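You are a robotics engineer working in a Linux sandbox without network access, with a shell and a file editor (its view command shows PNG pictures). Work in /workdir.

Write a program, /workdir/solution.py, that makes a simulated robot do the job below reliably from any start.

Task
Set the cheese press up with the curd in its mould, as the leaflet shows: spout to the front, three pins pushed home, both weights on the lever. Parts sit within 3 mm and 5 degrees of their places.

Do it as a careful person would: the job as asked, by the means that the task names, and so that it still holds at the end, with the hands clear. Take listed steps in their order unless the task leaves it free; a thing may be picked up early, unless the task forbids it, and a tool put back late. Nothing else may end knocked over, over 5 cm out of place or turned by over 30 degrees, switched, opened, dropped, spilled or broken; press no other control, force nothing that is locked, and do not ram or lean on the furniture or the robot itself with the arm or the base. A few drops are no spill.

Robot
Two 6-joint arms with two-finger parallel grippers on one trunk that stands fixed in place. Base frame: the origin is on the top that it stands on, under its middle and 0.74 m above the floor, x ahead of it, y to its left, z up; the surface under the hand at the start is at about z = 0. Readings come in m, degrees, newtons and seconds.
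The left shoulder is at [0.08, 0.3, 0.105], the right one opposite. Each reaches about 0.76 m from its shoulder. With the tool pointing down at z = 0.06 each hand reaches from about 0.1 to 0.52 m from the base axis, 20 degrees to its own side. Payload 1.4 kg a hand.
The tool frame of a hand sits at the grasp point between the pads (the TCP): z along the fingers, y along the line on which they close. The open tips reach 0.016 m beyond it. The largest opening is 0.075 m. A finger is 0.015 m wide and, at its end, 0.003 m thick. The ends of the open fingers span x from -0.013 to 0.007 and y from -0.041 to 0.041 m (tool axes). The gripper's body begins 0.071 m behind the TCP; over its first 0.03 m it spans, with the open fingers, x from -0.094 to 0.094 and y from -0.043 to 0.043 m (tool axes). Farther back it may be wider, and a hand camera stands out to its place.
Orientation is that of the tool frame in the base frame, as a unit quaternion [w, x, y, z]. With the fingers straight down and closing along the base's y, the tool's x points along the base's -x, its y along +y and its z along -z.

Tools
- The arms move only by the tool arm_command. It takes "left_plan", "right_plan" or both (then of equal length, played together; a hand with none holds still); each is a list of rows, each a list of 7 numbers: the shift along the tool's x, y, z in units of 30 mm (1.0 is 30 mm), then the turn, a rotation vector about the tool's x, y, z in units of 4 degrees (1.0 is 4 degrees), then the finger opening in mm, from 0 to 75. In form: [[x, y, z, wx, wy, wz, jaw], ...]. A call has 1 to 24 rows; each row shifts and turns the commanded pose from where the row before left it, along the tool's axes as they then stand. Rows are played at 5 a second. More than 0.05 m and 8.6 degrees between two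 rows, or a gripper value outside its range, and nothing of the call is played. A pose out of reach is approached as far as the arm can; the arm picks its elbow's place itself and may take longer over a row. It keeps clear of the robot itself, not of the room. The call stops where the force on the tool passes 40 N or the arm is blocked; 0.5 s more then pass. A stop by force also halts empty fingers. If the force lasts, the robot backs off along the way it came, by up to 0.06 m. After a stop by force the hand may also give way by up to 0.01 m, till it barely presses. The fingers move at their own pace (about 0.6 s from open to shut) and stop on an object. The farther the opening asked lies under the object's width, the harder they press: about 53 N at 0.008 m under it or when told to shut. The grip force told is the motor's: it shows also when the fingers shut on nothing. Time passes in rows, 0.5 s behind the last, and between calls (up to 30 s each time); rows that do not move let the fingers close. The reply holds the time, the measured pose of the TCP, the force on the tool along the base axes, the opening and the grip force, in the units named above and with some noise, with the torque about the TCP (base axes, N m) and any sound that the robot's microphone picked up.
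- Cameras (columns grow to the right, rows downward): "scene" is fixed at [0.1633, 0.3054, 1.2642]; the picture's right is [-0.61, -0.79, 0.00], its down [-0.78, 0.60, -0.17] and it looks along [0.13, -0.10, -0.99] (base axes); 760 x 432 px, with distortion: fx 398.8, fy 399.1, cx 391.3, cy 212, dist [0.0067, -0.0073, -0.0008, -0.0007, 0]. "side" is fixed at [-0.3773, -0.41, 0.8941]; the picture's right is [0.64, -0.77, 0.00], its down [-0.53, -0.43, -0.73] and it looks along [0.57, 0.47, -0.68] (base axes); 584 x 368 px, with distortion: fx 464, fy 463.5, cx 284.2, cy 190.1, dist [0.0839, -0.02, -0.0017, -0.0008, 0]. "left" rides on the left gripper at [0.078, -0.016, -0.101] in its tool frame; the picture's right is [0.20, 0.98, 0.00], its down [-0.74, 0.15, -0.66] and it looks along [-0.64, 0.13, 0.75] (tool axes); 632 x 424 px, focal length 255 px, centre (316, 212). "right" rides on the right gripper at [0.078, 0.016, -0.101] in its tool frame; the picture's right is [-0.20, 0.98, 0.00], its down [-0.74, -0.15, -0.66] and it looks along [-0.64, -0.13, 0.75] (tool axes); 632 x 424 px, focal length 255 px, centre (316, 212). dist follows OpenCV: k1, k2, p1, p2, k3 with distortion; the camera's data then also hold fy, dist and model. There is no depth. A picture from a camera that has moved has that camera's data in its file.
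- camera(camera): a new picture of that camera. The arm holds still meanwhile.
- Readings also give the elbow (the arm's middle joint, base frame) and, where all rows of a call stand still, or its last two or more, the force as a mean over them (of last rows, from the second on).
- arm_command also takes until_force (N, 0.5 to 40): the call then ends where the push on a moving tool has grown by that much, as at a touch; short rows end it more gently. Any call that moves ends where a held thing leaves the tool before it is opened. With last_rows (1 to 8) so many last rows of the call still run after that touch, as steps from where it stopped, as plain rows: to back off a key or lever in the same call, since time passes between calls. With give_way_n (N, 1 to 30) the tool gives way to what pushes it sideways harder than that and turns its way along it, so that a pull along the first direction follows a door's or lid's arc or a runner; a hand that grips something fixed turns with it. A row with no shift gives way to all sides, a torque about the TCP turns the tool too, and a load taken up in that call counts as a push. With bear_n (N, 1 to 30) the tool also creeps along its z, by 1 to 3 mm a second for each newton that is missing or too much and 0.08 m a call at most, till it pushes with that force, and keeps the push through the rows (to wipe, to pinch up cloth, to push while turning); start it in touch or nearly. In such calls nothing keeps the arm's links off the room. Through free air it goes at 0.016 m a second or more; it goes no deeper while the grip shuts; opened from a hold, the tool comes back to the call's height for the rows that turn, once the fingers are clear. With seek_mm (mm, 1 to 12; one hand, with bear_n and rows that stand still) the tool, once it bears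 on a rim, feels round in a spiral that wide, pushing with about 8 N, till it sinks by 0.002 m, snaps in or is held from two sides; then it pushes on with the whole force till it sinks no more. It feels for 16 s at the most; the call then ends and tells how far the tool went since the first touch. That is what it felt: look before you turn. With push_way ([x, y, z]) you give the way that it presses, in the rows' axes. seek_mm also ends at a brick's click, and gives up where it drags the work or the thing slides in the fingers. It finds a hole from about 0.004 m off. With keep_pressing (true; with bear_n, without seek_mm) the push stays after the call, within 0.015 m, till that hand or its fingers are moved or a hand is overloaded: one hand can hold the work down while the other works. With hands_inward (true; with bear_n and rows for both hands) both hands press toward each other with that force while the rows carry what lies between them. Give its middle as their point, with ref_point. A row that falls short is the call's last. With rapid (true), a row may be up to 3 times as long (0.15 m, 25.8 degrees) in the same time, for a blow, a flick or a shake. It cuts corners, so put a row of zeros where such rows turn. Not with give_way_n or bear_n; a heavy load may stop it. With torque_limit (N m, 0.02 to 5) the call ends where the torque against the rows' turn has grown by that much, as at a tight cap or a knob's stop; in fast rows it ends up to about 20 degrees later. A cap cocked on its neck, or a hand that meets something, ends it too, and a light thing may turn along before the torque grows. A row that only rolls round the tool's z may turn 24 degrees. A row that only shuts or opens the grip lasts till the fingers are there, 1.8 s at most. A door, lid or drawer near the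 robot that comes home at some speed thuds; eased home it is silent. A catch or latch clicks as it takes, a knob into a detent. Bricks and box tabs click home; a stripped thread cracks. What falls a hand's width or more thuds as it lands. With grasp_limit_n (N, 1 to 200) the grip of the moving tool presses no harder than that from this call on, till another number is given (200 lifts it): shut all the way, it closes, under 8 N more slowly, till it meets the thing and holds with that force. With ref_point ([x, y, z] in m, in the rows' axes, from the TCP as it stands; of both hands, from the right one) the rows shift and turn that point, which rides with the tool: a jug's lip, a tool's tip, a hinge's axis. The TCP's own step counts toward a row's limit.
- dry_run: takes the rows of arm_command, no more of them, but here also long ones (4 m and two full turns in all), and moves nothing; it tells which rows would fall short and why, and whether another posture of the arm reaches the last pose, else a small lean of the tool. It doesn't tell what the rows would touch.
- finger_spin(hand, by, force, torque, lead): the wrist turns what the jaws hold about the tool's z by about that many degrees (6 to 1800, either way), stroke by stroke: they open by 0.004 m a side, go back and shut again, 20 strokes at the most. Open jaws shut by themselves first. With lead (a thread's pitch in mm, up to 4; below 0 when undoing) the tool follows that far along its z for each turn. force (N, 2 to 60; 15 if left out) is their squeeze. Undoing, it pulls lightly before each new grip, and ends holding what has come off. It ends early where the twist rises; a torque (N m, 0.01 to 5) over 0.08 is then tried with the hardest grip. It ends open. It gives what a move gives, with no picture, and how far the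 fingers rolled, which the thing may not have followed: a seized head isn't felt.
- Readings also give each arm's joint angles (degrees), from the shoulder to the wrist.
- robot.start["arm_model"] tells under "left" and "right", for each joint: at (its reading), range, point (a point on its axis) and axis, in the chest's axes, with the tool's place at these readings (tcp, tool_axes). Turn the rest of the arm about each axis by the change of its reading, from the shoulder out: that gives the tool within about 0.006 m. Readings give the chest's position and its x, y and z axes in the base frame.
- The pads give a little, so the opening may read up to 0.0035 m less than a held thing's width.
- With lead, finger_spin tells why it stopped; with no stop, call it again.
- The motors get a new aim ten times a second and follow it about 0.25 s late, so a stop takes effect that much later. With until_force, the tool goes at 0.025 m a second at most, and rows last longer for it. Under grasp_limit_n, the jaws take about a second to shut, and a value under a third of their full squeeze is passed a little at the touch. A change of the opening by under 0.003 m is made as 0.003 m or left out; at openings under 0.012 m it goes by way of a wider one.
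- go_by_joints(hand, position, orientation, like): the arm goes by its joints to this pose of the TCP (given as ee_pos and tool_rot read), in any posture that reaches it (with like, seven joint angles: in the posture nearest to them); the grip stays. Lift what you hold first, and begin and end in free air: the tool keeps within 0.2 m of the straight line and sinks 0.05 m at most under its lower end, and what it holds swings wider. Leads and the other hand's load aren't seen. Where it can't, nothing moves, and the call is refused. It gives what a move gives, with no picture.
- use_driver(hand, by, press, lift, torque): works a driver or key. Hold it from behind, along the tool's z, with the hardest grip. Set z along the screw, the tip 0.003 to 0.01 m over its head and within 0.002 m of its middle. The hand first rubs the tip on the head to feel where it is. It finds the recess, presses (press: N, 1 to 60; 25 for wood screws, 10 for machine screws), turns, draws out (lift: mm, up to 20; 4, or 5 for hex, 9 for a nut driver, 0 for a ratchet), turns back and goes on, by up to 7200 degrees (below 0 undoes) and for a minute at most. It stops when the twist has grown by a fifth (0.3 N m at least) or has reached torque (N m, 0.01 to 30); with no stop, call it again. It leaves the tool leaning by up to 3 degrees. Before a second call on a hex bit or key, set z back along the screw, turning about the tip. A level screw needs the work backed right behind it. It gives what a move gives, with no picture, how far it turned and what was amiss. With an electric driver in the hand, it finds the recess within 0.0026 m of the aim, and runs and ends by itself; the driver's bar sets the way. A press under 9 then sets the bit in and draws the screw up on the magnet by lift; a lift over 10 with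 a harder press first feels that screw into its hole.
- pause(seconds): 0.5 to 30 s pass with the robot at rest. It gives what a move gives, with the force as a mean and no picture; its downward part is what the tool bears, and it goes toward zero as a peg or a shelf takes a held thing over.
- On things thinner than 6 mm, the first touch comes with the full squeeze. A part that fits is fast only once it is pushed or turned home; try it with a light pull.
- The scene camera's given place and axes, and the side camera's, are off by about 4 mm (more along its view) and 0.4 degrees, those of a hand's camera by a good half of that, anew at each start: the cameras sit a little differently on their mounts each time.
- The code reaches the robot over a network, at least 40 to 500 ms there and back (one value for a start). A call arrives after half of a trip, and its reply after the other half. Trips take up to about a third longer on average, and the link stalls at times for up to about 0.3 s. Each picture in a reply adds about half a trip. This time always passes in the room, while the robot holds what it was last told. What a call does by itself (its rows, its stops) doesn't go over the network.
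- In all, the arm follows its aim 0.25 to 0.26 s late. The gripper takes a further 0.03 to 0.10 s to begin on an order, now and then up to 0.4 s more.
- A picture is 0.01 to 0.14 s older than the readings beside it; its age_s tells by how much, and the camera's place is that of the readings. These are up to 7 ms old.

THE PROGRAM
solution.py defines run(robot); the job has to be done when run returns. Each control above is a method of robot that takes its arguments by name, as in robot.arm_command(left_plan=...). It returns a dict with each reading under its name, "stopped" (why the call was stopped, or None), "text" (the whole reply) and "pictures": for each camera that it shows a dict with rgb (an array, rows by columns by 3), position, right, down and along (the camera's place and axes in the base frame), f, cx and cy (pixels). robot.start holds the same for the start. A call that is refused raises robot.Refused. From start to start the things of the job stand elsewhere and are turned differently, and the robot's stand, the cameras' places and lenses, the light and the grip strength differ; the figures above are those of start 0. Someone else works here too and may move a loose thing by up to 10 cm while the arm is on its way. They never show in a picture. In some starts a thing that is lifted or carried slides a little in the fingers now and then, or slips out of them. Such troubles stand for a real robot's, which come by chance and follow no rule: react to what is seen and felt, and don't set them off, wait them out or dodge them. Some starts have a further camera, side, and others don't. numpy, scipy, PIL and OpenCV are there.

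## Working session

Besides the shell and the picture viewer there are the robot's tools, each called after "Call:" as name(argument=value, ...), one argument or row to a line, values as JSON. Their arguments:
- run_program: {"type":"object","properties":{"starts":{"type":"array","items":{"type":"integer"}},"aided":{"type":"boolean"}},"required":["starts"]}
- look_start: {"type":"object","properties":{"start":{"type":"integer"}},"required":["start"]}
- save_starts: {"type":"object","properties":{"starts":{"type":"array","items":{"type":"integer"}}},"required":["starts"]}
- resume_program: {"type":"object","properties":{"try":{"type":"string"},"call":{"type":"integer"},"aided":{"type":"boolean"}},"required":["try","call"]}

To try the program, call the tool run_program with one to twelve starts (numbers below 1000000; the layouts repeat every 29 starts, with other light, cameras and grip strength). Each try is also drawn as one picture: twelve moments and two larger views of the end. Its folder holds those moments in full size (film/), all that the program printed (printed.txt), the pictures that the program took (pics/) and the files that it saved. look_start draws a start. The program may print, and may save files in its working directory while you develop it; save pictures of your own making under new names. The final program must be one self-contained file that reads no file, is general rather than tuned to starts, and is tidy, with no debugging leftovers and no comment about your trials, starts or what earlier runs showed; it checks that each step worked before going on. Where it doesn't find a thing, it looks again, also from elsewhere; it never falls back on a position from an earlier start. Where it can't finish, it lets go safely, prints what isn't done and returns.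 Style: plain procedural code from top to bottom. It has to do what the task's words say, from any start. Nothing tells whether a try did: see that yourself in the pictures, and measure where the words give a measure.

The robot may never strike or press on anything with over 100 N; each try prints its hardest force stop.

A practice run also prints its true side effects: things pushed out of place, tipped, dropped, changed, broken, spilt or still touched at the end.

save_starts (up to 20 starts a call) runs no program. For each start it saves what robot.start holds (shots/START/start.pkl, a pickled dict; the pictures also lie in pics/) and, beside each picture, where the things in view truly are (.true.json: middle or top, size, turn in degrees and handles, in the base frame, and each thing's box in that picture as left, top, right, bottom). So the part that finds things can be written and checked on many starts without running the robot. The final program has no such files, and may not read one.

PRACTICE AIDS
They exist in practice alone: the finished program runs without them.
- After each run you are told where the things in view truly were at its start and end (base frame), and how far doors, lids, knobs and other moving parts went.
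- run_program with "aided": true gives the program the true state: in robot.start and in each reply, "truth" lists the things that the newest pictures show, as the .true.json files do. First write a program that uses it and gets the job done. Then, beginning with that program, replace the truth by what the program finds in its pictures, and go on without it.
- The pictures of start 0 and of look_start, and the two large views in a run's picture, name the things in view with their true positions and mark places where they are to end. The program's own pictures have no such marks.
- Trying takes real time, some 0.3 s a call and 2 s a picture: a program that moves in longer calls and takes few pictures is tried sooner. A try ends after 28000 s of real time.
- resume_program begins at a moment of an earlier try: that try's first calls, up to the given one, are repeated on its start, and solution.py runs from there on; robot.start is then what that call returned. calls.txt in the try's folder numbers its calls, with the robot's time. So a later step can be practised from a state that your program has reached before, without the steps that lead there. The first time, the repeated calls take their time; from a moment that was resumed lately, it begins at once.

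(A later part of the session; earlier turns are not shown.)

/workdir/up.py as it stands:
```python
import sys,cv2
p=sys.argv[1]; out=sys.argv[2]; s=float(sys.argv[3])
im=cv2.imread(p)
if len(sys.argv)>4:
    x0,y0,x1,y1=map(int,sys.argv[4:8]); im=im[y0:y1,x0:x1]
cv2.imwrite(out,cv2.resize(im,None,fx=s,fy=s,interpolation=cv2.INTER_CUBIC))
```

View /workdir/v/a.png

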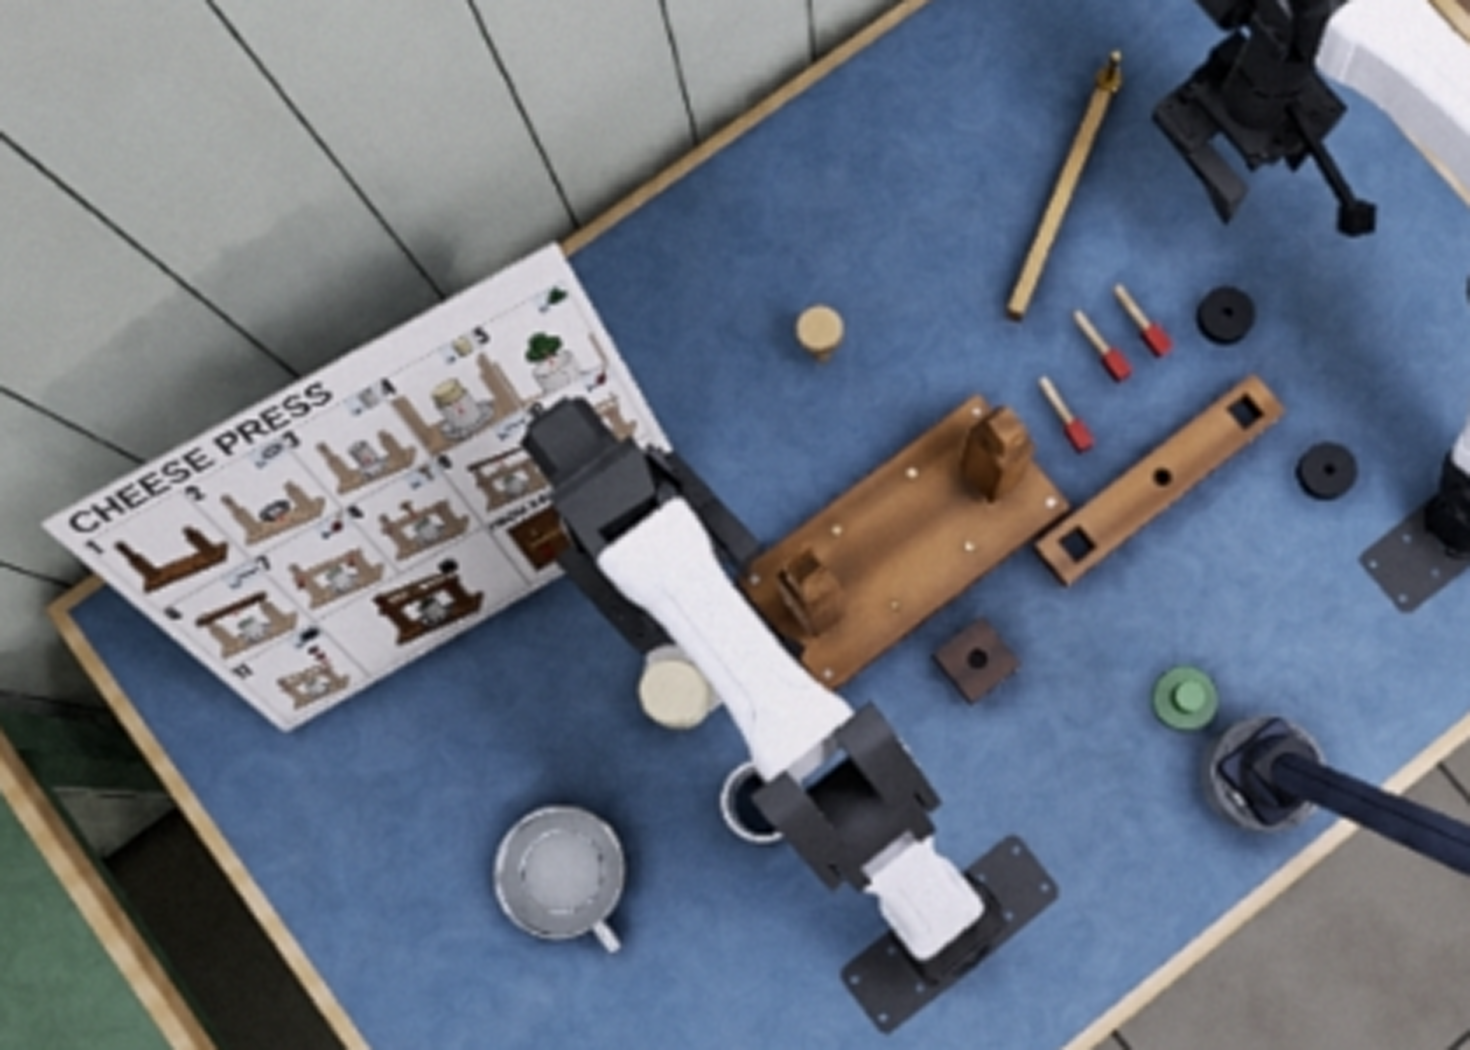

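View /workdir/v/b.png

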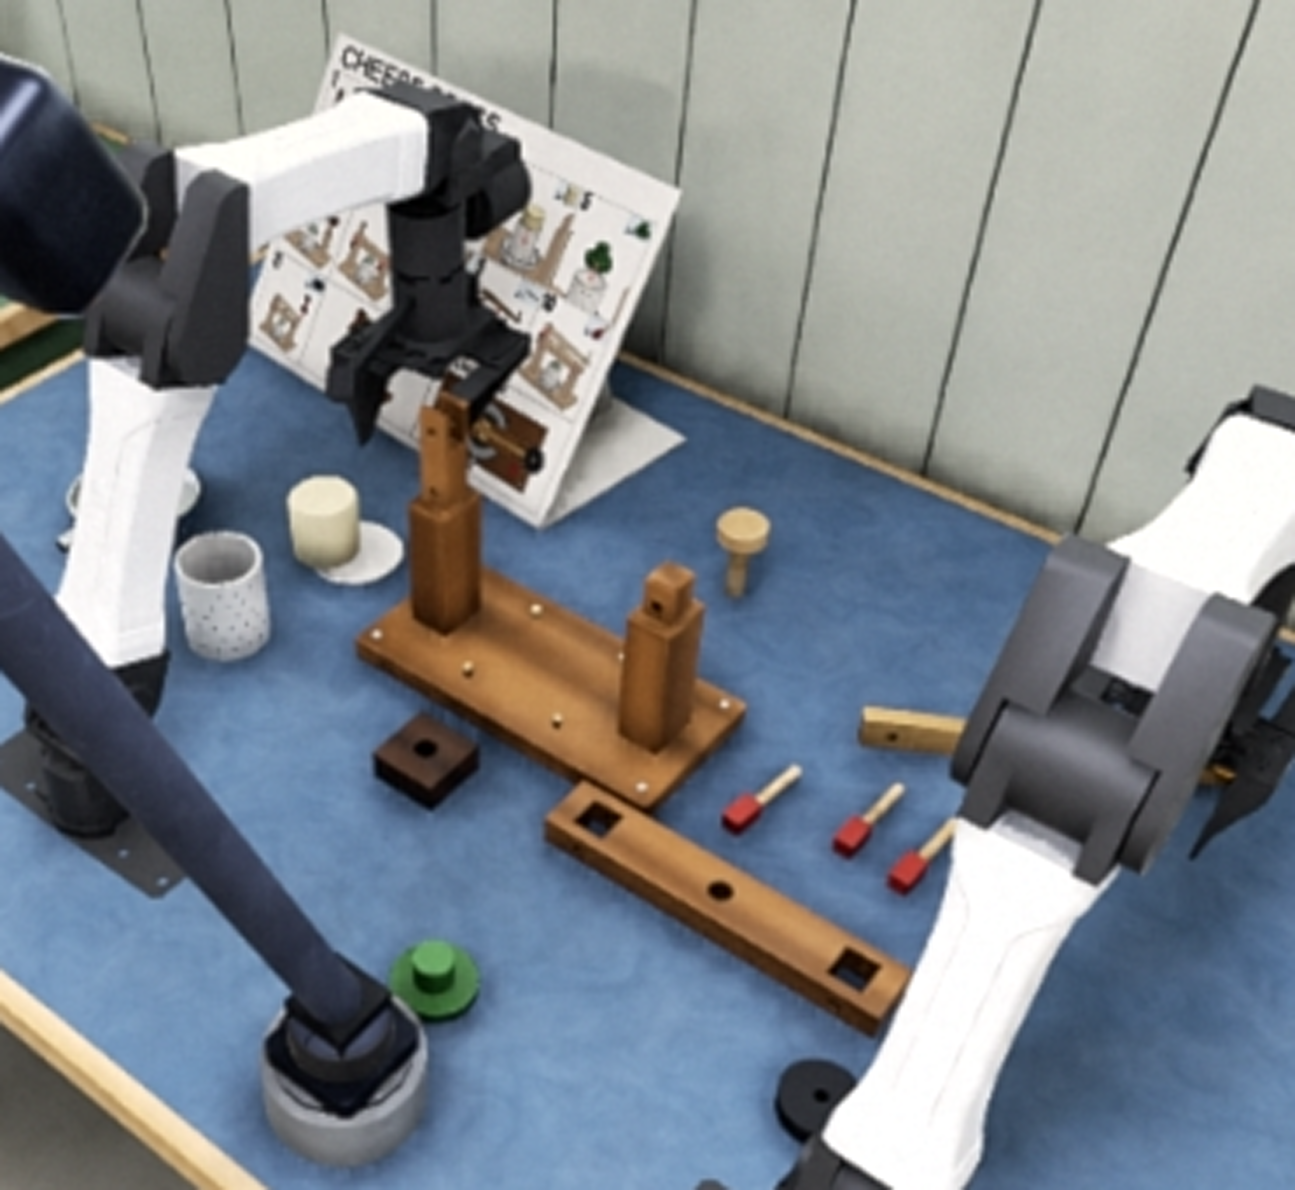

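View /workdir/v/m0.png

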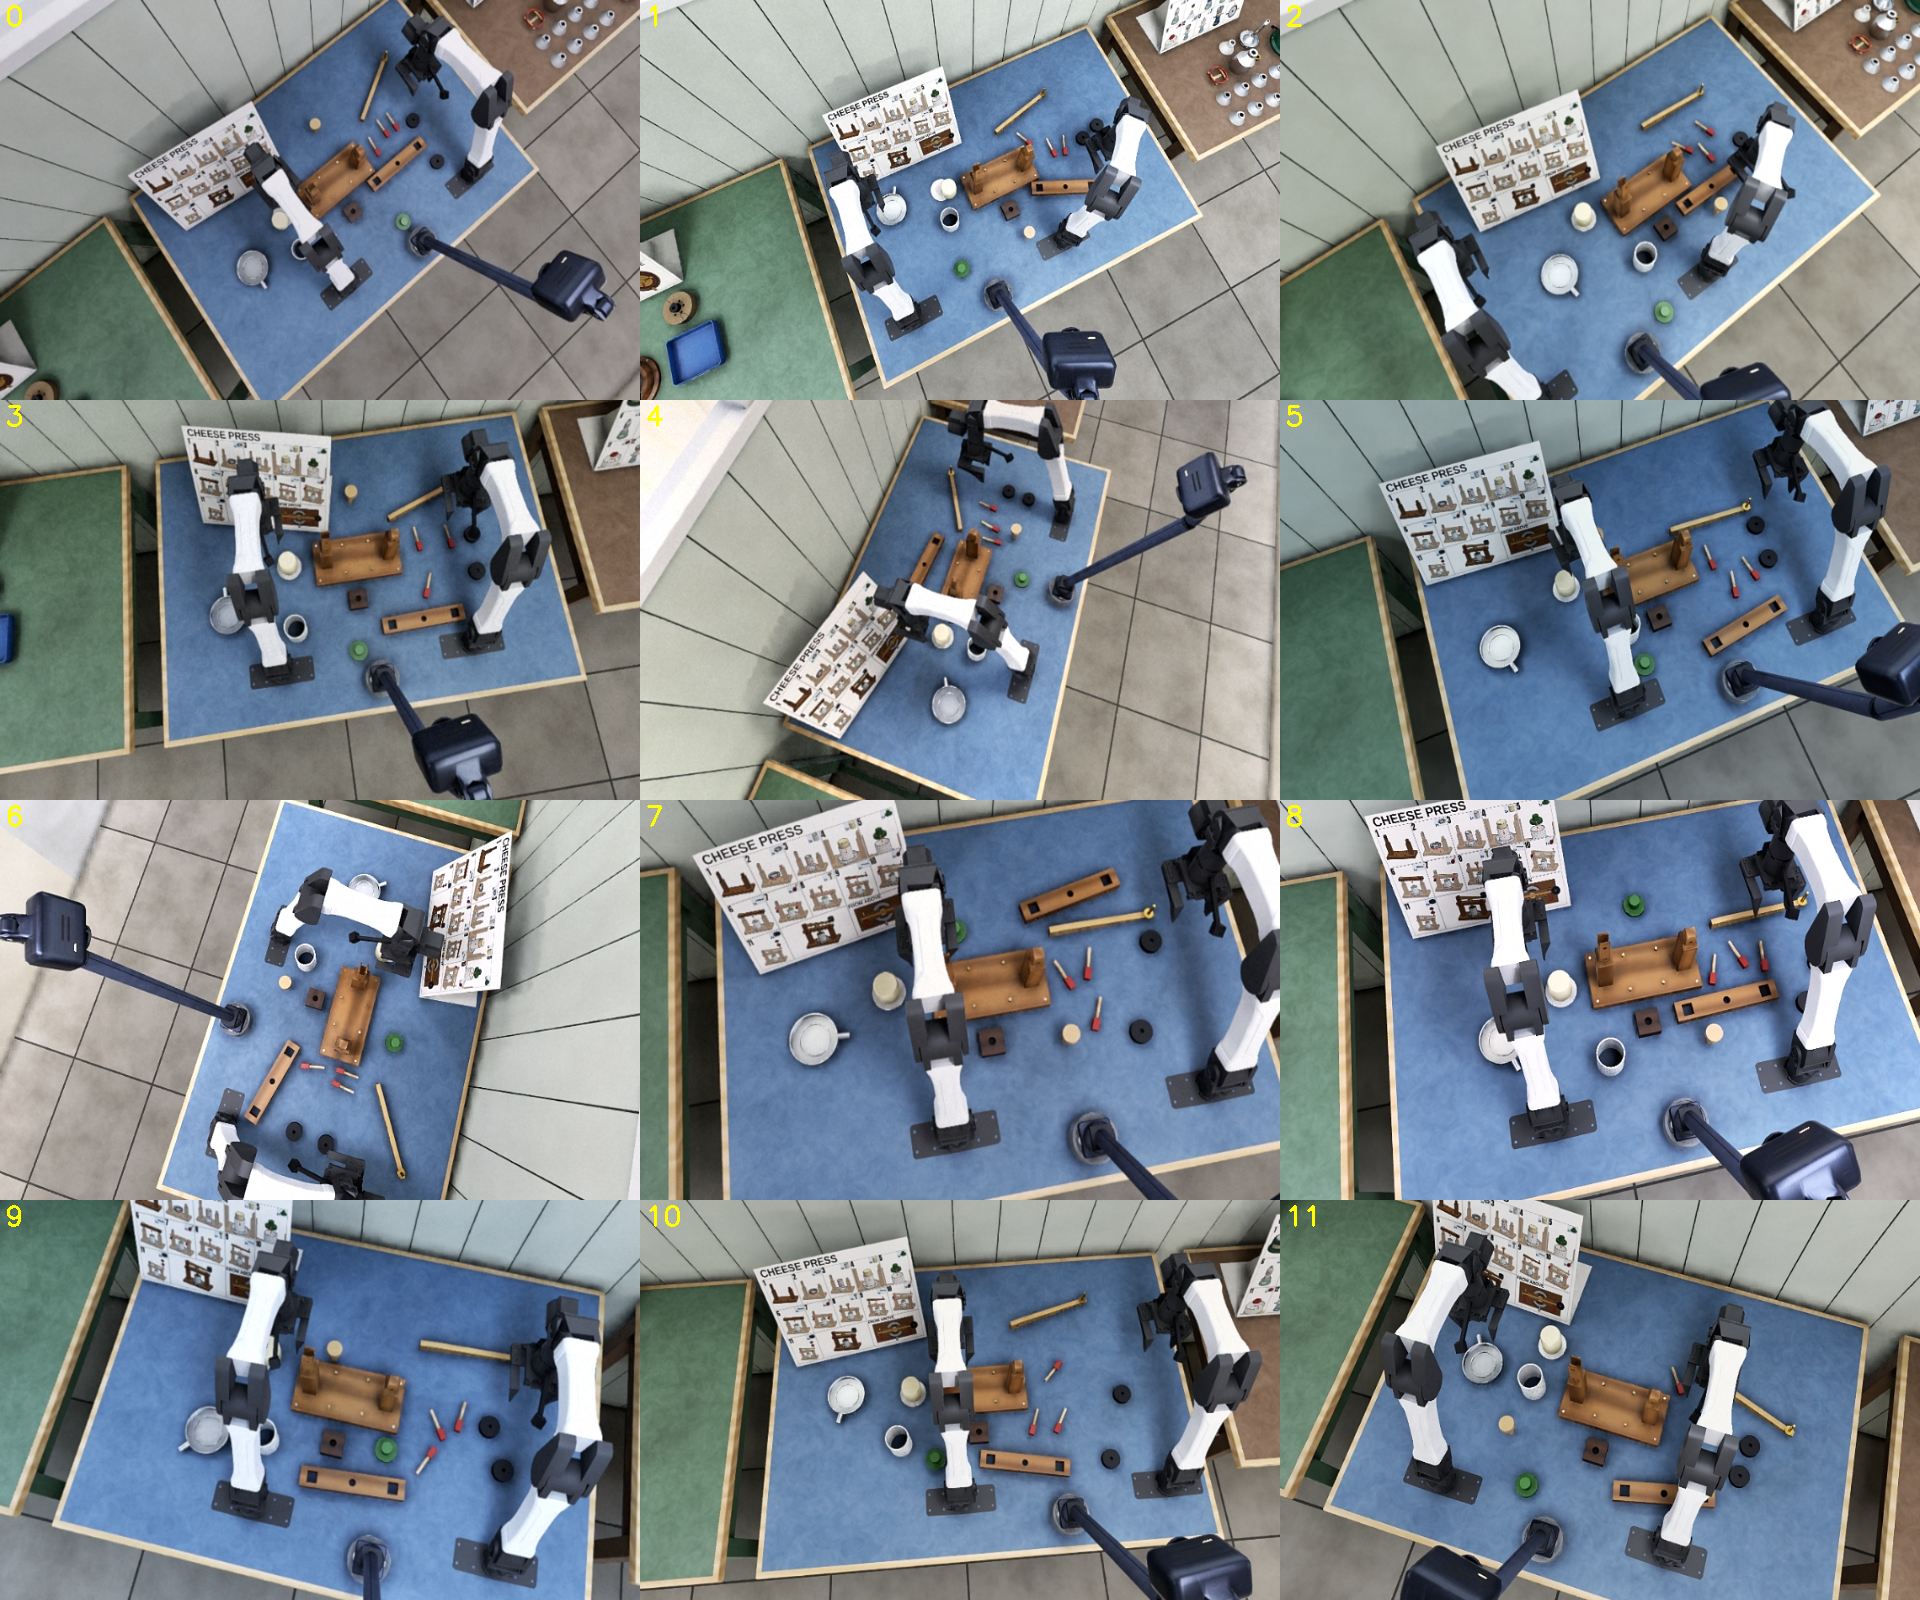

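View /workdir/v/m1.png

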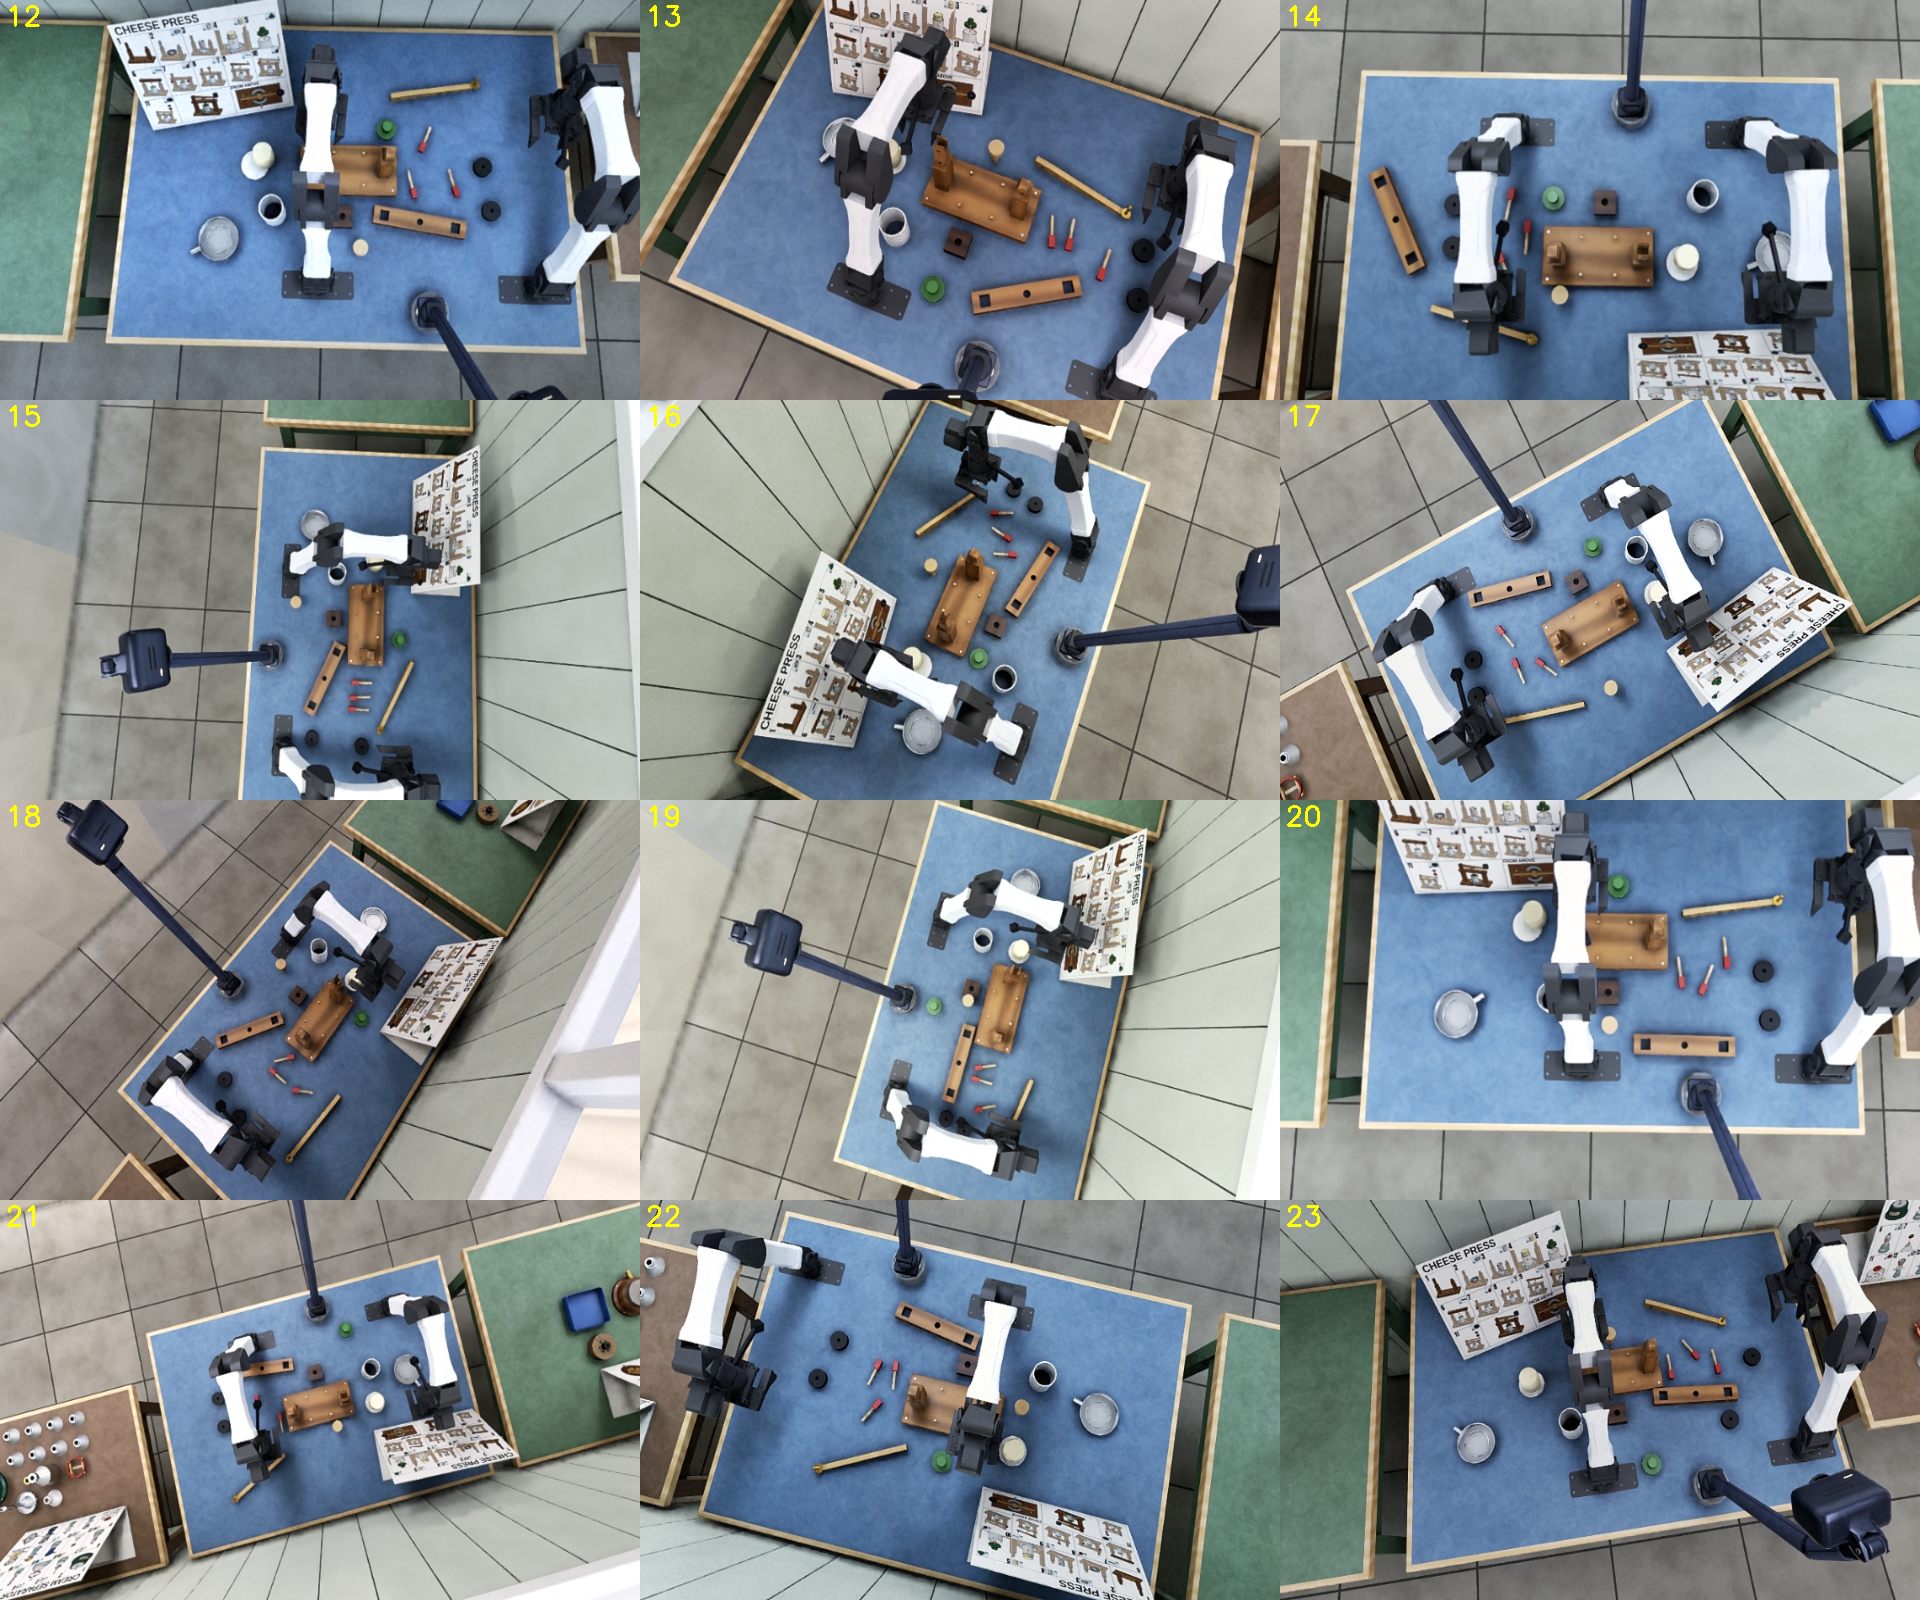

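```bash
cd /workdir; python3 - <<'E'
import json,glob,pickle,collections
D=collections.defaultdict(list)
for s in range(29):
    T={}
    for f in glob.glob(f'shots/{s}/pics/*.true.json'):
        cur=collections.defaultdict(list)
        for t in json.load(open(f))['things']: cur[t['name']].append(t)
        for k,v in cur.items():
            if len(v)>len(T.get(k,[])): T[k]=v
    for k,v in T.items():
        for t in v: D[k].append((s,t))
    st=pickle.load(open(f'shots/{s}/start.pkl','rb'))
    print(s,{c:(p['rgb'].shape[:2],round(p['f'])) for c,p in st['pictures'].items()},st['pictures']['scene']['position'],st['left_ee_pos'],st['right_ee_pos'])
for k,v in D.items():
    print(k,set(tuple(t['size']) for s,t in v),len(v))
    print('   ',' '.join(f"{s}:({t['centre'][0]:.2f},{t['centre'][1]:.2f},{t['yaw']:.0f}{',T%d'%t['tilt'] if t['tilt'] else ''})" for s,t in v))
E
```

```text
0 {'scene': ((432, 760), 399), 'right': ((424, 632), 255), 'left': ((424, 632), 255), 'side': ((368, 584), 464)} [0.1633 0.3054 1.2642] [0.3981, 0.2981, 0.1312] [0.398, -0.298, 0.1308]
1 {'scene': ((432, 760), 393), 'right': ((424, 632), 255), 'left': ((424, 632), 255), 'side': ((368, 584), 478)} [0.0295 0.0999 1.2312] [0.3985, 0.2976, 0.1289] [0.1956, -0.5226, 0.1311]
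2 {'scene': ((432, 760), 474), 'right': ((424, 632), 255), 'left': ((424, 632), 255), 'side': ((368, 584), 497)} [-0.      0.1214  1.2374] [0.3991, 0.2979, 0.1203] [0.1593, -0.5386, 0.1312]
3 {'scene': ((432, 760), 451), 'right': ((424, 632), 255), 'left': ((424, 632), 255), 'side': ((368, 584), 456)} [-0.0371  0.158   1.1972] [0.3969, 0.2978, 0.1343] [0.3971, -0.298, 0.13]
4 {'scene': ((432, 760), 408), 'right': ((424, 632), 255), 'left': ((424, 632), 255), 'side': ((368, 584), 497)} [0.1868 0.5514 1.2215] [0.3994, 0.2975, 0.1099] [0.398, -0.2979, 0.1308]
5 {'scene': ((432, 760), 533), 'right': ((424, 632), 255), 'left': ((424, 632), 255), 'side': ((368, 584), 497)} [-0.1198  0.4124  1.227 ] [0.3982, 0.2988, 0.132] [0.3981, -0.298, 0.1308]
6 {'scene': ((432, 760), 420), 'right': ((424, 632), 255), 'left': ((424, 632), 255), 'side': ((368, 584), 382)} [ 0.3433 -0.0401  1.1906] [0.3987, 0.2995, 0.1329] [0.3988, -0.2978, 0.1305]
7 {'scene': ((432, 760), 592), 'right': ((424, 632), 255), 'left': ((424, 632), 255), 'side': ((368, 584), 497)} [0.0122 0.283  1.1635] [0.3981, 0.2995, 0.1322] [0.3994, -0.2979, 0.1306]
8 {'scene': ((432, 760), 592), 'right': ((424, 632), 255), 'left': ((424, 632), 255), 'side': ((368, 584), 497)} [-0.0978  0.2026  1.19  ] [0.3998, 0.2977, 0.113] [0.3995, -0.2983, 0.1308]
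9 {'scene': ((432, 760), 590), 'right': ((424, 632), 255), 'left': ((424, 632), 255), 'side': ((368, 584), 497)} [-0.0505  0.0804  1.2513] [0.3978, 0.2991, 0.1265] [0.3987, -0.2982, 0.1309]
10 {'scene': ((432, 760), 487), 'right': ((424, 632), 255), 'left': ((424, 632), 255), 'side': ((368, 584), 497)} [-0.0873  0.2838  1.1985] [0.3997, 0.2988, 0.1185] [0.3992, -0.2984, 0.131]
11 {'scene': ((432, 760), 592), 'right': ((424, 632), 255), 'left': ((424, 632), 255), 'side': ((368, 584), 497)} [-0.0721 -0.1783  1.2915] [0.3983, 0.2979, 0.1313] [0.3979, -0.2982, 0.1306]
12 {'scene': ((432, 760), 520), 'right': ((424, 632), 255), 'left': ((424, 632), 255), 'side': ((368, 584), 497)} [0.0154 0.2694 1.2353] [0.3989, 0.2992, 0.1307] [0.3989, -0.2979, 0.1305]
13 {'scene': ((432, 760), 592), 'right': ((424, 632), 255), 'left': ((424, 632), 255), 'side': ((368, 584), 497)} [-0.0914 -0.0209  1.1958] [0.3979, 0.2997, 0.1315] [0.3986, -0.2982, 0.1308]
14 {'scene': ((432, 760), 592), 'right': ((424, 632), 255), 'left': ((424, 632), 255), 'side': ((368, 584), 465)} [ 0.433  -0.0618  1.2952] [0.3986, 0.2977, 0.1283] [0.4002, -0.2978, 0.1302]
15 {'scene': ((432, 760), 387), 'right': ((424, 632), 255), 'left': ((424, 632), 255), 'side': ((368, 584), 497)} [0.2148 0.0556 1.2673] [0.3968, 0.2978, 0.1261] [0.3992, -0.2978, 0.121]
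16 {'scene': ((432, 760), 436), 'right': ((424, 632), 255), 'left': ((424, 632), 255), 'side': ((368, 584), 497)} [0.1966 0.3193 1.1389] [0.3993, 0.2978, 0.1209] [0.3983, -0.298, 0.131]
17 {'scene': ((432, 760), 466), 'right': ((424, 632), 255), 'left': ((424, 632), 255), 'side': ((368, 584), 485)} [0.4034 0.1143 1.2478] [0.3998, 0.2976, 0.1125] [0.3987, -0.2982, 0.1307]
18 {'scene': ((432, 760), 361), 'right': ((424, 632), 255), 'left': ((424, 632), 255), 'side': ((368, 584), 416)} [ 0.5376 -0.0805  1.1755] [0.3983, 0.2989, 0.1338] [0.3974, -0.2976, 0.1316]
19 {'scene': ((432, 760), 407), 'right': ((424, 632), 255), 'left': ((424, 632), 255), 'side': ((368, 584), 497)} [ 0.2699 -0.045   1.2727] [0.3994, 0.2975, 0.1175] [0.3975, -0.2978, 0.1309]
20 {'scene': ((432, 760), 564), 'right': ((424, 632), 255), 'left': ((424, 632), 255), 'side': ((368, 584), 497)} [0.0796 0.2303 1.2503] [0.3982, 0.2988, 0.131] [0.3994, -0.2983, 0.1307]
21 {'scene': ((432, 760), 355), 'right': ((424, 632), 255), 'left': ((424, 632), 255), 'side': ((368, 584), 416)} [ 0.4079 -0.0468  1.272 ] [0.3982, 0.2977, 0.1312] [0.3988, -0.2977, 0.1308]
22 {'scene': ((432, 760), 504), 'right': ((424, 632), 255), 'left': ((424, 632), 255), 'side': ((368, 584), 497)} [0.5121 0.3097 1.2394] [0.3971, 0.2991, 0.1321] [0.3976, -0.2979, 0.1309]
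23 {'scene': ((432, 760), 484), 'right': ((424, 632), 255), 'left': ((424, 632), 255), 'side': ((368, 584), 431)} [-0.1239  0.3081  1.2065] [0.3988, 0.2989, 0.1227] [0.399, -0.2979, 0.1306]
24 {'scene': ((432, 760), 419), 'right': ((424, 632), 255), 'left': ((424, 632), 255), 'side': ((368, 584), 497)} [ 0.3244 -0.0583  1.275 ] [0.3974, 0.2997, 0.1324] [0.1583, -0.5387, 0.1311]
25 {'scene': ((432, 760), 448), 'right': ((424, 632), 255), 'left': ((424, 632), 255), 'side': ((368, 584), 497)} [0.0206 0.1671 1.1815] [0.3977, 0.2979, 0.1314] [0.3984, -0.2983, 0.1308]
26 {'scene': ((432, 760), 405), 'right': ((424, 632), 255), 'left': ((424, 632), 255), 'side': ((368, 584), 344)} [0.2036 0.0434 1.2543] [0.3966, 0.2992, 0.1316] [0.399, -0.298, 0.1307]
27 {'scene': ((432, 760), 506), 'right': ((424, 632), 255), 'left': ((424, 632), 255), 'side': ((368, 584), 497)} [0.6163 0.1471 1.1611] [0.3994, 0.2991, 0.1176] [0.397, -0.298, 0.1309]
28 {'scene': ((432, 760), 373), 'right': ((424, 632), 255), 'left': ((424, 632), 255), 'side': ((368, 584), 402)} [0.3888 0.3235 1.1988] [0.3985, 0.2978, 0.1234] [0.3982, -0.298, 0.1309]
steel whey tray {(0.112, 0.138, 0.018)} 29
    0:(0.30,0.54,-91) 1:(0.43,0.24,60) 2:(0.30,0.08,-80) 3:(0.26,0.45,94) 4:(0.28,0.47,29) 5:(0.31,0.58,-72) 6:(0.31,0.53,126) 7:(0.31,0.58,-3) 8:(0.25,0.39,-68) 9:(0.19,0.46,-134) 10:(0.36,0.64,-107) 11:(0.38,0.31,119) 12:(0.16,0.59,-154) 13:(0.36,0.52,-114) 14:(0.35,0.36,21) 15:(0.16,0.47,70) 16:(0.33,0.39,104) 17:(0.32,0.50,80) 18:(0.29,0.56,-18) 19:(0.33,0.49,-6) 20:(0.18,0.62,35) 21:(0.33,0.32,115) 22:(0.27,0.62,-18) 23:(0.22,0.67,141) 24:(0.25,0.06,-163) 25:(0.21,0.42,-7) 26:(0.27,0.50,95) 27:(0.33,0.57,-73) 28:(0.26,0.31,-39)
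white cheese mould {(0.066, 0.066, 0.078)} 29
    0:(0.25,0.36,-102) 1:(0.29,0.06,-179) 2:(0.20,-0.15,-109) 3:(0.17,0.24,-64) 4:(0.24,0.29,-112) 5:(0.23,0.23,-102) 6:(0.17,0.24,-120) 7:(0.21,0.29,-117) 8:(0.17,0.14,-60) 9:(0.21,0.30,-178) 10:(0.22,0.47,-64) 11:(0.35,0.15,-89) 12:(0.24,0.43,-104) 13:(0.21,0.29,-76) 14:(0.22,0.18,-59) 15:(0.24,0.29,-111) 16:(0.16,0.17,-76) 17:(0.24,0.29,96) 18:(0.20,0.32,82) 19:(0.23,0.27,-112) 20:(0.21,0.38,-68) 21:(0.28,0.16,-72) 22:(0.22,0.45,-63) 23:(0.22,0.38,-94) 24:(0.31,-0.08,-90) 25:(0.20,0.24,-123) 26:(0.30,0.32,-86) 27:(0.25,0.41,-95) 28:(0.17,0.04,-98)
fresh curd {(0.058, 0.058, 0.058)} 29
    0:(0.37,0.36,172) 1:(0.39,0.02,99) 2:(0.41,-0.07,-93) 3:(0.37,0.24,-76) 4:(0.37,0.29,-94) 5:(0.41,0.35,-118) 6:(0.41,0.34,-68) 7:(0.39,0.41,-106) 8:(0.35,0.23,-77) 9:(0.41,0.34,176) 10:(0.37,0.43,-89) 11:(0.47,0.14,-74) 12:(0.39,0.46,-41) 13:(0.37,0.38,-100) 14:(0.36,0.14,-59) 15:(0.39,0.34,-152) 16:(0.43,0.23,46) 17:(0.38,0.29,-81) 18:(0.38,0.32,-88) 19:(0.37,0.28,-82) 20:(0.41,0.43,27) 21:(0.40,0.15,-84) 22:(0.43,0.41,-102) 23:(0.36,0.49,-107) 24:(0.40,-0.04,-83) 25:(0.36,0.25,-144) 26:(0.45,0.34,-88) 27:(0.43,0.42,-87) 28:(0.43,0.16,-79)
green follower {(0.058, 0.058, 0.034)} 29
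    0:(0.09,0.01,178) 1:(0.13,0.08,2) 2:(0.05,-0.12,-179) 3:(0.09,0.06,8) 4:(0.15,0.00,-153) 5:(0.14,0.22,89) 6:(0.52,0.08,1) 7:(0.50,0.23,-130) 8:(0.53,0.01,110) 9:(0.25,0.00,66) 10:(0.17,0.37,101) 11:(0.11,0.09,54) 12:(0.48,0.11,99) 13:(0.12,0.16,-177) 14:(0.22,-0.20,130) 15:(0.49,0.07,53) 16:(0.25,0.14,-98) 17:(0.17,0.18,-111) 18:(0.48,0.22,54) 19:(0.12,0.01,-148) 20:(0.50,0.21,4) 21:(0.10,0.10,165) 22:(0.50,0.22,49) 23:(0.08,0.15,-178) 24:(0.25,-0.48,-113) 25:(0.15,0.05,-109) 26:(0.22,0.22,165) 27:(0.22,0.31,18) 28:(0.52,-0.10,-157)
oak cross beam {(0.26, 0.046, 0.024)} 29
    0:(0.26,-0.10,-89) 1:(0.22,-0.39,-112) 2:(0.25,-0.47,-91) 3:(0.15,-0.16,92) 4:(0.52,0.07,-96) 5:(0.13,-0.09,98) 6:(0.17,-0.14,-105) 7:(0.54,-0.07,101) 8:(0.24,-0.17,-88) 9:(0.15,0.07,95) 10:(0.14,0.11,-100) 11:(0.18,-0.26,-78) 12:(0.22,0.02,-98) 13:(0.18,-0.06,-61) 14:(0.28,-0.60,-152) 15:(0.21,-0.07,-115) 16:(0.18,-0.14,-102) 17:(0.15,-0.11,76) 18:(0.17,-0.08,-122) 19:(0.26,-0.15,-91) 20:(0.11,0.04,89) 21:(0.17,-0.28,-97) 22:(0.15,0.12,-99) 23:(0.25,-0.01,-95) 24:(0.10,-0.56,114) 25:(0.25,-0.18,-86) 26:(0.15,-0.15,-16) 27:(0.17,-0.00,127) 28:(0.22,-0.31,-92)
red press pin {(0.016, 0.078, 0.016)} 87
    0:(0.36,-0.07,-97) 0:(0.40,-0.14,-93) 0:(0.39,-0.19,-93) 1:(0.45,-0.34,-65) 1:(0.38,-0.42,-91) 1:(0.36,-0.47,-112) 2:(0.41,-0.48,-62) 2:(0.35,-0.54,-88) 2:(0.42,-0.59,-73) 3:(0.39,-0.19,-85) 3:(0.24,-0.20,-113) 3:(0.39,-0.29,-84) 4:(0.31,-0.11,-90) 4:(0.33,-0.16,-101) 4:(0.36,-0.24,-98) 5:(0.34,-0.08,-93) 5:(0.24,-0.11,-106) 5:(0.27,-0.18,-80) 6:(0.39,-0.09,-98) 6:(0.28,-0.06,-78) 6:(0.40,-0.05,-93) 7:(0.36,-0.02,-67) 7:(0.37,-0.08,-108) 7:(0.25,-0.08,-114) 8:(0.33,-0.16,-111) 8:(0.35,-0.23,-70) 8:(0.34,-0.29,-98) 9:(0.24,-0.10,62) 9:(0.34,-0.12,-58) 9:(0.37,-0.17,-99) 10:(0.25,0.06,-111) 10:(0.25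,-0.02,-121) 10:(0.40,-0.01,44) 11:(0.47,-0.23,-56) 11:(0.30,-0.31,-76) 11:(0.31,-0.38,-82) 12:(0.45,-0.01,-114) 12:(0.33,0.04,-76) 12:(0.33,-0.08,-73) 13:(0.34,-0.07,-75) 13:(0.35,-0.12,-85) 13:(0.31,-0.22,-96) 14:(0.32,-0.26,-92) 14:(0.24,-0.31,-101) 14:(0.39,-0.32,-64) 15:(0.35,-0.08,-90) 15:(0.34,-0.13,-86) 15:(0.34,-0.17,-92) 16:(0.29,-0.18,-70) 16:(0.33,-0.24,-102) 16:(0.35,-0.31,114) 17:(0.41,-0.11,-62) 17:(0.38,-0.19,-91) 17:(0.27,-0.18,-75) 18:(0.33,-0.07,140) 18:(0.35,-0.13,-90) 18:(0.46,-0.11,-61) 19:(0.35,-0.13,-67) 19:(0.35,-0.18,-90) 19:(0.39,-0.26,-64) 20:(0.29,0.05,-82) 20:(0.27,-0.02,-115) 20:(0.34,-0.07,-85) 21:(0.38,-0.25,-92) 21:(0.29,-0.33,-98) 21:(0.41,-0.36,-73) 22:(0.31,0.03,-84) 22:(0.31,-0.03,-104) 22:(0.41,-0.01,-121) 23:(0.35,0.05,-92) 23:(0.40,-0.03,-60) 23:(0.35,-0.10,-86) 24:(0.44,-0.47,-59) 24:(0.45,-0.56,-113) 24:(0.27,-0.57,-115) 25:(0.37,-0.17,-113) 25:(0.37,-0.21,-89) 25:(0.34,-0.29,-9) 26:(0.26,-0.03,-126) 26:(0.36,-0.09,-119) 26:(0.42,-0.17,-86) 27:(0.44,-0.06,-42) 27:(0.34,-0.09,-104) 27:(0.27,-0.15,-92) 28:(0.37,-0.28,-91) 28:(0.31,-0.34,-89) 28:(0.31,-0.39,-73)
beech plunger {(0.04, 0.04, 0.074)} 29
    0:(0.55,0.07,166) 1:(0.13,-0.18,-64) 2:(0.18,-0.43,-28) 3:(0.55,0.01,-9) 4:(0.22,-0.15,77) 5:(0.50,0.23,12) 6:(0.13,0.15,-71) 7:(0.21,0.01,-43) 8:(0.17,-0.10,-118) 9:(0.44,0.18,-168) 10:(0.24,0.31,-91) 11:(0.22,0.17,22) 12:(0.15,0.19,-174) 13:(0.46,0.12,-133) 14:(0.45,-0.17,-84) 15:(0.09,0.18,101) 16:(0.48,-0.03,96) 17:(0.54,0.04,61) 18:(0.12,0.17,-87) 19:(0.23,0.06,178) 20:(0.15,0.23,-99) 21:(0.45,-0.02,-104) 22:(0.32,0.41,152) 23:(0.45,0.23,133) 24:(0.19,-0.14,-29) 25:(0.15,-0.08,-82) 26:(0.49,0.14,45) 27:(0.16,0.48,142) 28:(0.15,-0.08,-50)
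ash lever {(0.272, 0.024, 0.055)} 29
    0:(0.53,-0.21,-59) 1:(0.55,-0.37,-76) 2:(0.54,-0.54,-92) 3:(0.51,-0.23,-69) 4:(0.50,-0.23,-62) 5:(0.45,-0.13,-92) 6:(0.57,-0.17,-58) 7:(0.46,-0.14,-89) 8:(0.45,-0.32,-87) 9:(0.54,-0.18,-85) 10:(0.59,-0.02,-74) 11:(0.46,-0.43,-107) 12:(0.59,-0.04,-80) 13:(0.47,-0.12,-101) 14:(0.52,-0.36,75) 15:(0.47,-0.12,-116) 16:(0.52,-0.24,-119) 17:(0.51,-0.18,-106) 18:(0.56,-0.18,-95) 19:(0.50,-0.26,-100) 20:(0.45,-0.09,-82) 21:(0.56,-0.38,-65) 22:(0.54,-0.01,-65) 23:(0.52,-0.04,-112) 24:(0.57,-0.55,-81) 25:(0.50,-0.23,-82) 26:(0.52,-0.20,-81) 27:(0.57,-0.08,-107) 28:(0.51,-0.39,-63)
iron press weight {(0.052, 0.052, 0.017)} 58
    0:(0.17,-0.23,-59) 0:(0.34,-0.25,172) 1:(0.38,-0.63,-91) 1:(0.35,-0.55,87) 2:(0.17,-0.63,-122) 2:(0.32,-0.67,0) 3:(0.27,-0.36,-124) 3:(0.38,-0.37,37) 4:(0.21,-0.33,-125) 4:(0.30,-0.33,-115) 5:(0.28,-0.24,-113) 5:(0.38,-0.26,-67) 6:(0.28,-0.26,-88) 6:(0.39,-0.26,-151) 7:(0.20,-0.17,-97) 7:(0.40,-0.25,-81) 8:(0.20,-0.37,-102) 8:(0.29,-0.43,-133) 9:(0.26,-0.29,-110) 9:(0.36,-0.25,42) 10:(0.14,-0.15,-108) 10:(0.31,-0.21,-100) 11:(0.28,-0.44,-81) 11:(0.36,-0.45,-83) 12:(0.26,-0.19,-71) 12:(0.38,-0.17,-23) 13:(0.26,-0.31,-78) 13:(0.38,-0.30,-67) 14:(0.24,-0.45,-112) 14:(0.34,-0.45,42) 15:(0.17,-0.27,-118) 15:(0.35,-0.29,-76) 16:(0.26,-0.38,-94) 16:(0.35,-0.40,-56) 17:(0.28,-0.30,-92) 17:(0.38,-0.34,-75) 18:(0.20,-0.26,-100) 18:(0.32,-0.32,-76) 19:(0.26,-0.34,-85) 19:(0.34,-0.35,173) 20:(0.17,-0.19,-60) 20:(0.29,-0.17,-54) 21:(0.23,-0.48,-66) 21:(0.34,-0.48,134) 22:(0.25,-0.16,-112) 22:(0.36,-0.19,-97) 23:(0.17,-0.10,117) 23:(0.34,-0.22,-117) 24:(0.27,-0.65,-88) 24:(0.37,-0.64,-105) 25:(0.18,-0.24,-87) 25:(0.39,-0.38,-79) 26:(0.21,-0.26,-64) 26:(0.39,-0.24,-83) 27:(0.19,-0.24,-75) 27:(0.29,-0.21,-108) 28:(0.14,-0.42,-59) 28:(0.37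,-0.50,-56)
curd stand {(0.08, 0.08, 0.006)} 29
    0:(0.38,0.34,-99) 1:(0.41,0.04,-93) 2:(0.41,-0.07,-93) 3:(0.37,0.24,-76) 4:(0.37,0.29,-94) 5:(0.41,0.35,-118) 6:(0.43,0.36,-104) 7:(0.39,0.41,-106) 8:(0.35,0.23,-77) 9:(0.40,0.38,-80) 10:(0.37,0.43,-89) 11:(0.47,0.14,-74) 12:(0.37,0.49,-87) 13:(0.37,0.38,-100) 14:(0.37,0.14,-60) 15:(0.39,0.36,-107) 16:(0.41,0.23,-86) 17:(0.38,0.29,-81) 18:(0.38,0.32,-88) 19:(0.37,0.28,-82) 20:(0.40,0.45,-82) 21:(0.40,0.15,-84) 22:(0.43,0.41,-102) 23:(0.36,0.49,-107) 24:(0.40,-0.04,-83) 25:(0.36,0.28,-76) 26:(0.45,0.34,-88) 27:(0.43,0.42,-87) 28:(0.43,0.16,-79)
plunger stand {(0.056, 0.056, 0.026)} 29
    0:(0.23,0.14,-90) 1:(0.23,-0.17,-90) 2:(0.23,-0.27,-90) 3:(0.23,0.04,-90) 4:(0.23,0.09,-90) 5:(0.23,0.14,-90) 6:(0.23,0.14,-90) 7:(0.23,0.18,-90) 8:(0.23,0.04,-90) 9:(0.23,0.14,-90) 10:(0.23,0.23,-90) 11:(0.23,-0.07,-90) 12:(0.23,0.23,-90) 13:(0.23,0.14,-90) 14:(0.23,-0.07,-90) 15:(0.23,0.14,-90) 16:(0.23,0.04,-90) 17:(0.23,0.09,-90) 18:(0.23,0.14,-90) 19:(0.23,0.10,-94) 20:(0.23,0.23,-90) 21:(0.23,-0.07,-90) 22:(0.23,0.23,-90) 23:(0.23,0.23,-90) 24:(0.22,-0.17,-123) 25:(0.23,0.04,-90) 26:(0.23,0.14,-90) 27:(0.23,0.18,-90) 28:(0.23,-0.07,-90)
cheese press leaflet {(0.42, 0.193, 0.265)} 29
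    0:(0.63,0.44,-97) 1:(0.64,0.11,-91) 2:(0.62,0.01,-100) 3:(0.59,0.29,-102) 4:(0.62,0.46,-105) 5:(0.65,0.52,-94) 6:(0.64,0.46,-83) 7:(0.61,0.52,-80) 8:(0.66,0.38,-89) 9:(0.64,0.54,-92) 10:(0.60,0.60,-81) 11:(0.65,0.31,-93) 12:(0.59,0.61,-79) 13:(0.62,0.42,-79) 14:(0.62,0.21,-88) 15:(0.63,0.45,-91) 16:(0.62,0.31,-80) 17:(0.61,0.47,-83) 18:(0.66,0.44,-91) 19:(0.61,0.44,-83) 20:(0.58,0.55,-87) 21:(0.61,0.33,-93) 22:(0.64,0.56,-91) 23:(0.61,0.52,-74) 24:(0.59,0.10,-83) 25:(0.54,0.31,-86) 26:(0.63,0.43,-98) 27:(0.66,0.45,-87) 28:(0.62,0.32,-90)
```

```bash
cd /workdir; python3 up.py shots/7/pics/000_scene.png v/a.png 5.5 50 0 340 200; python3 up.py shots/12/pics/000_scene.png v/b.png 6 110 0 360 150
```

```text
(no output)
```

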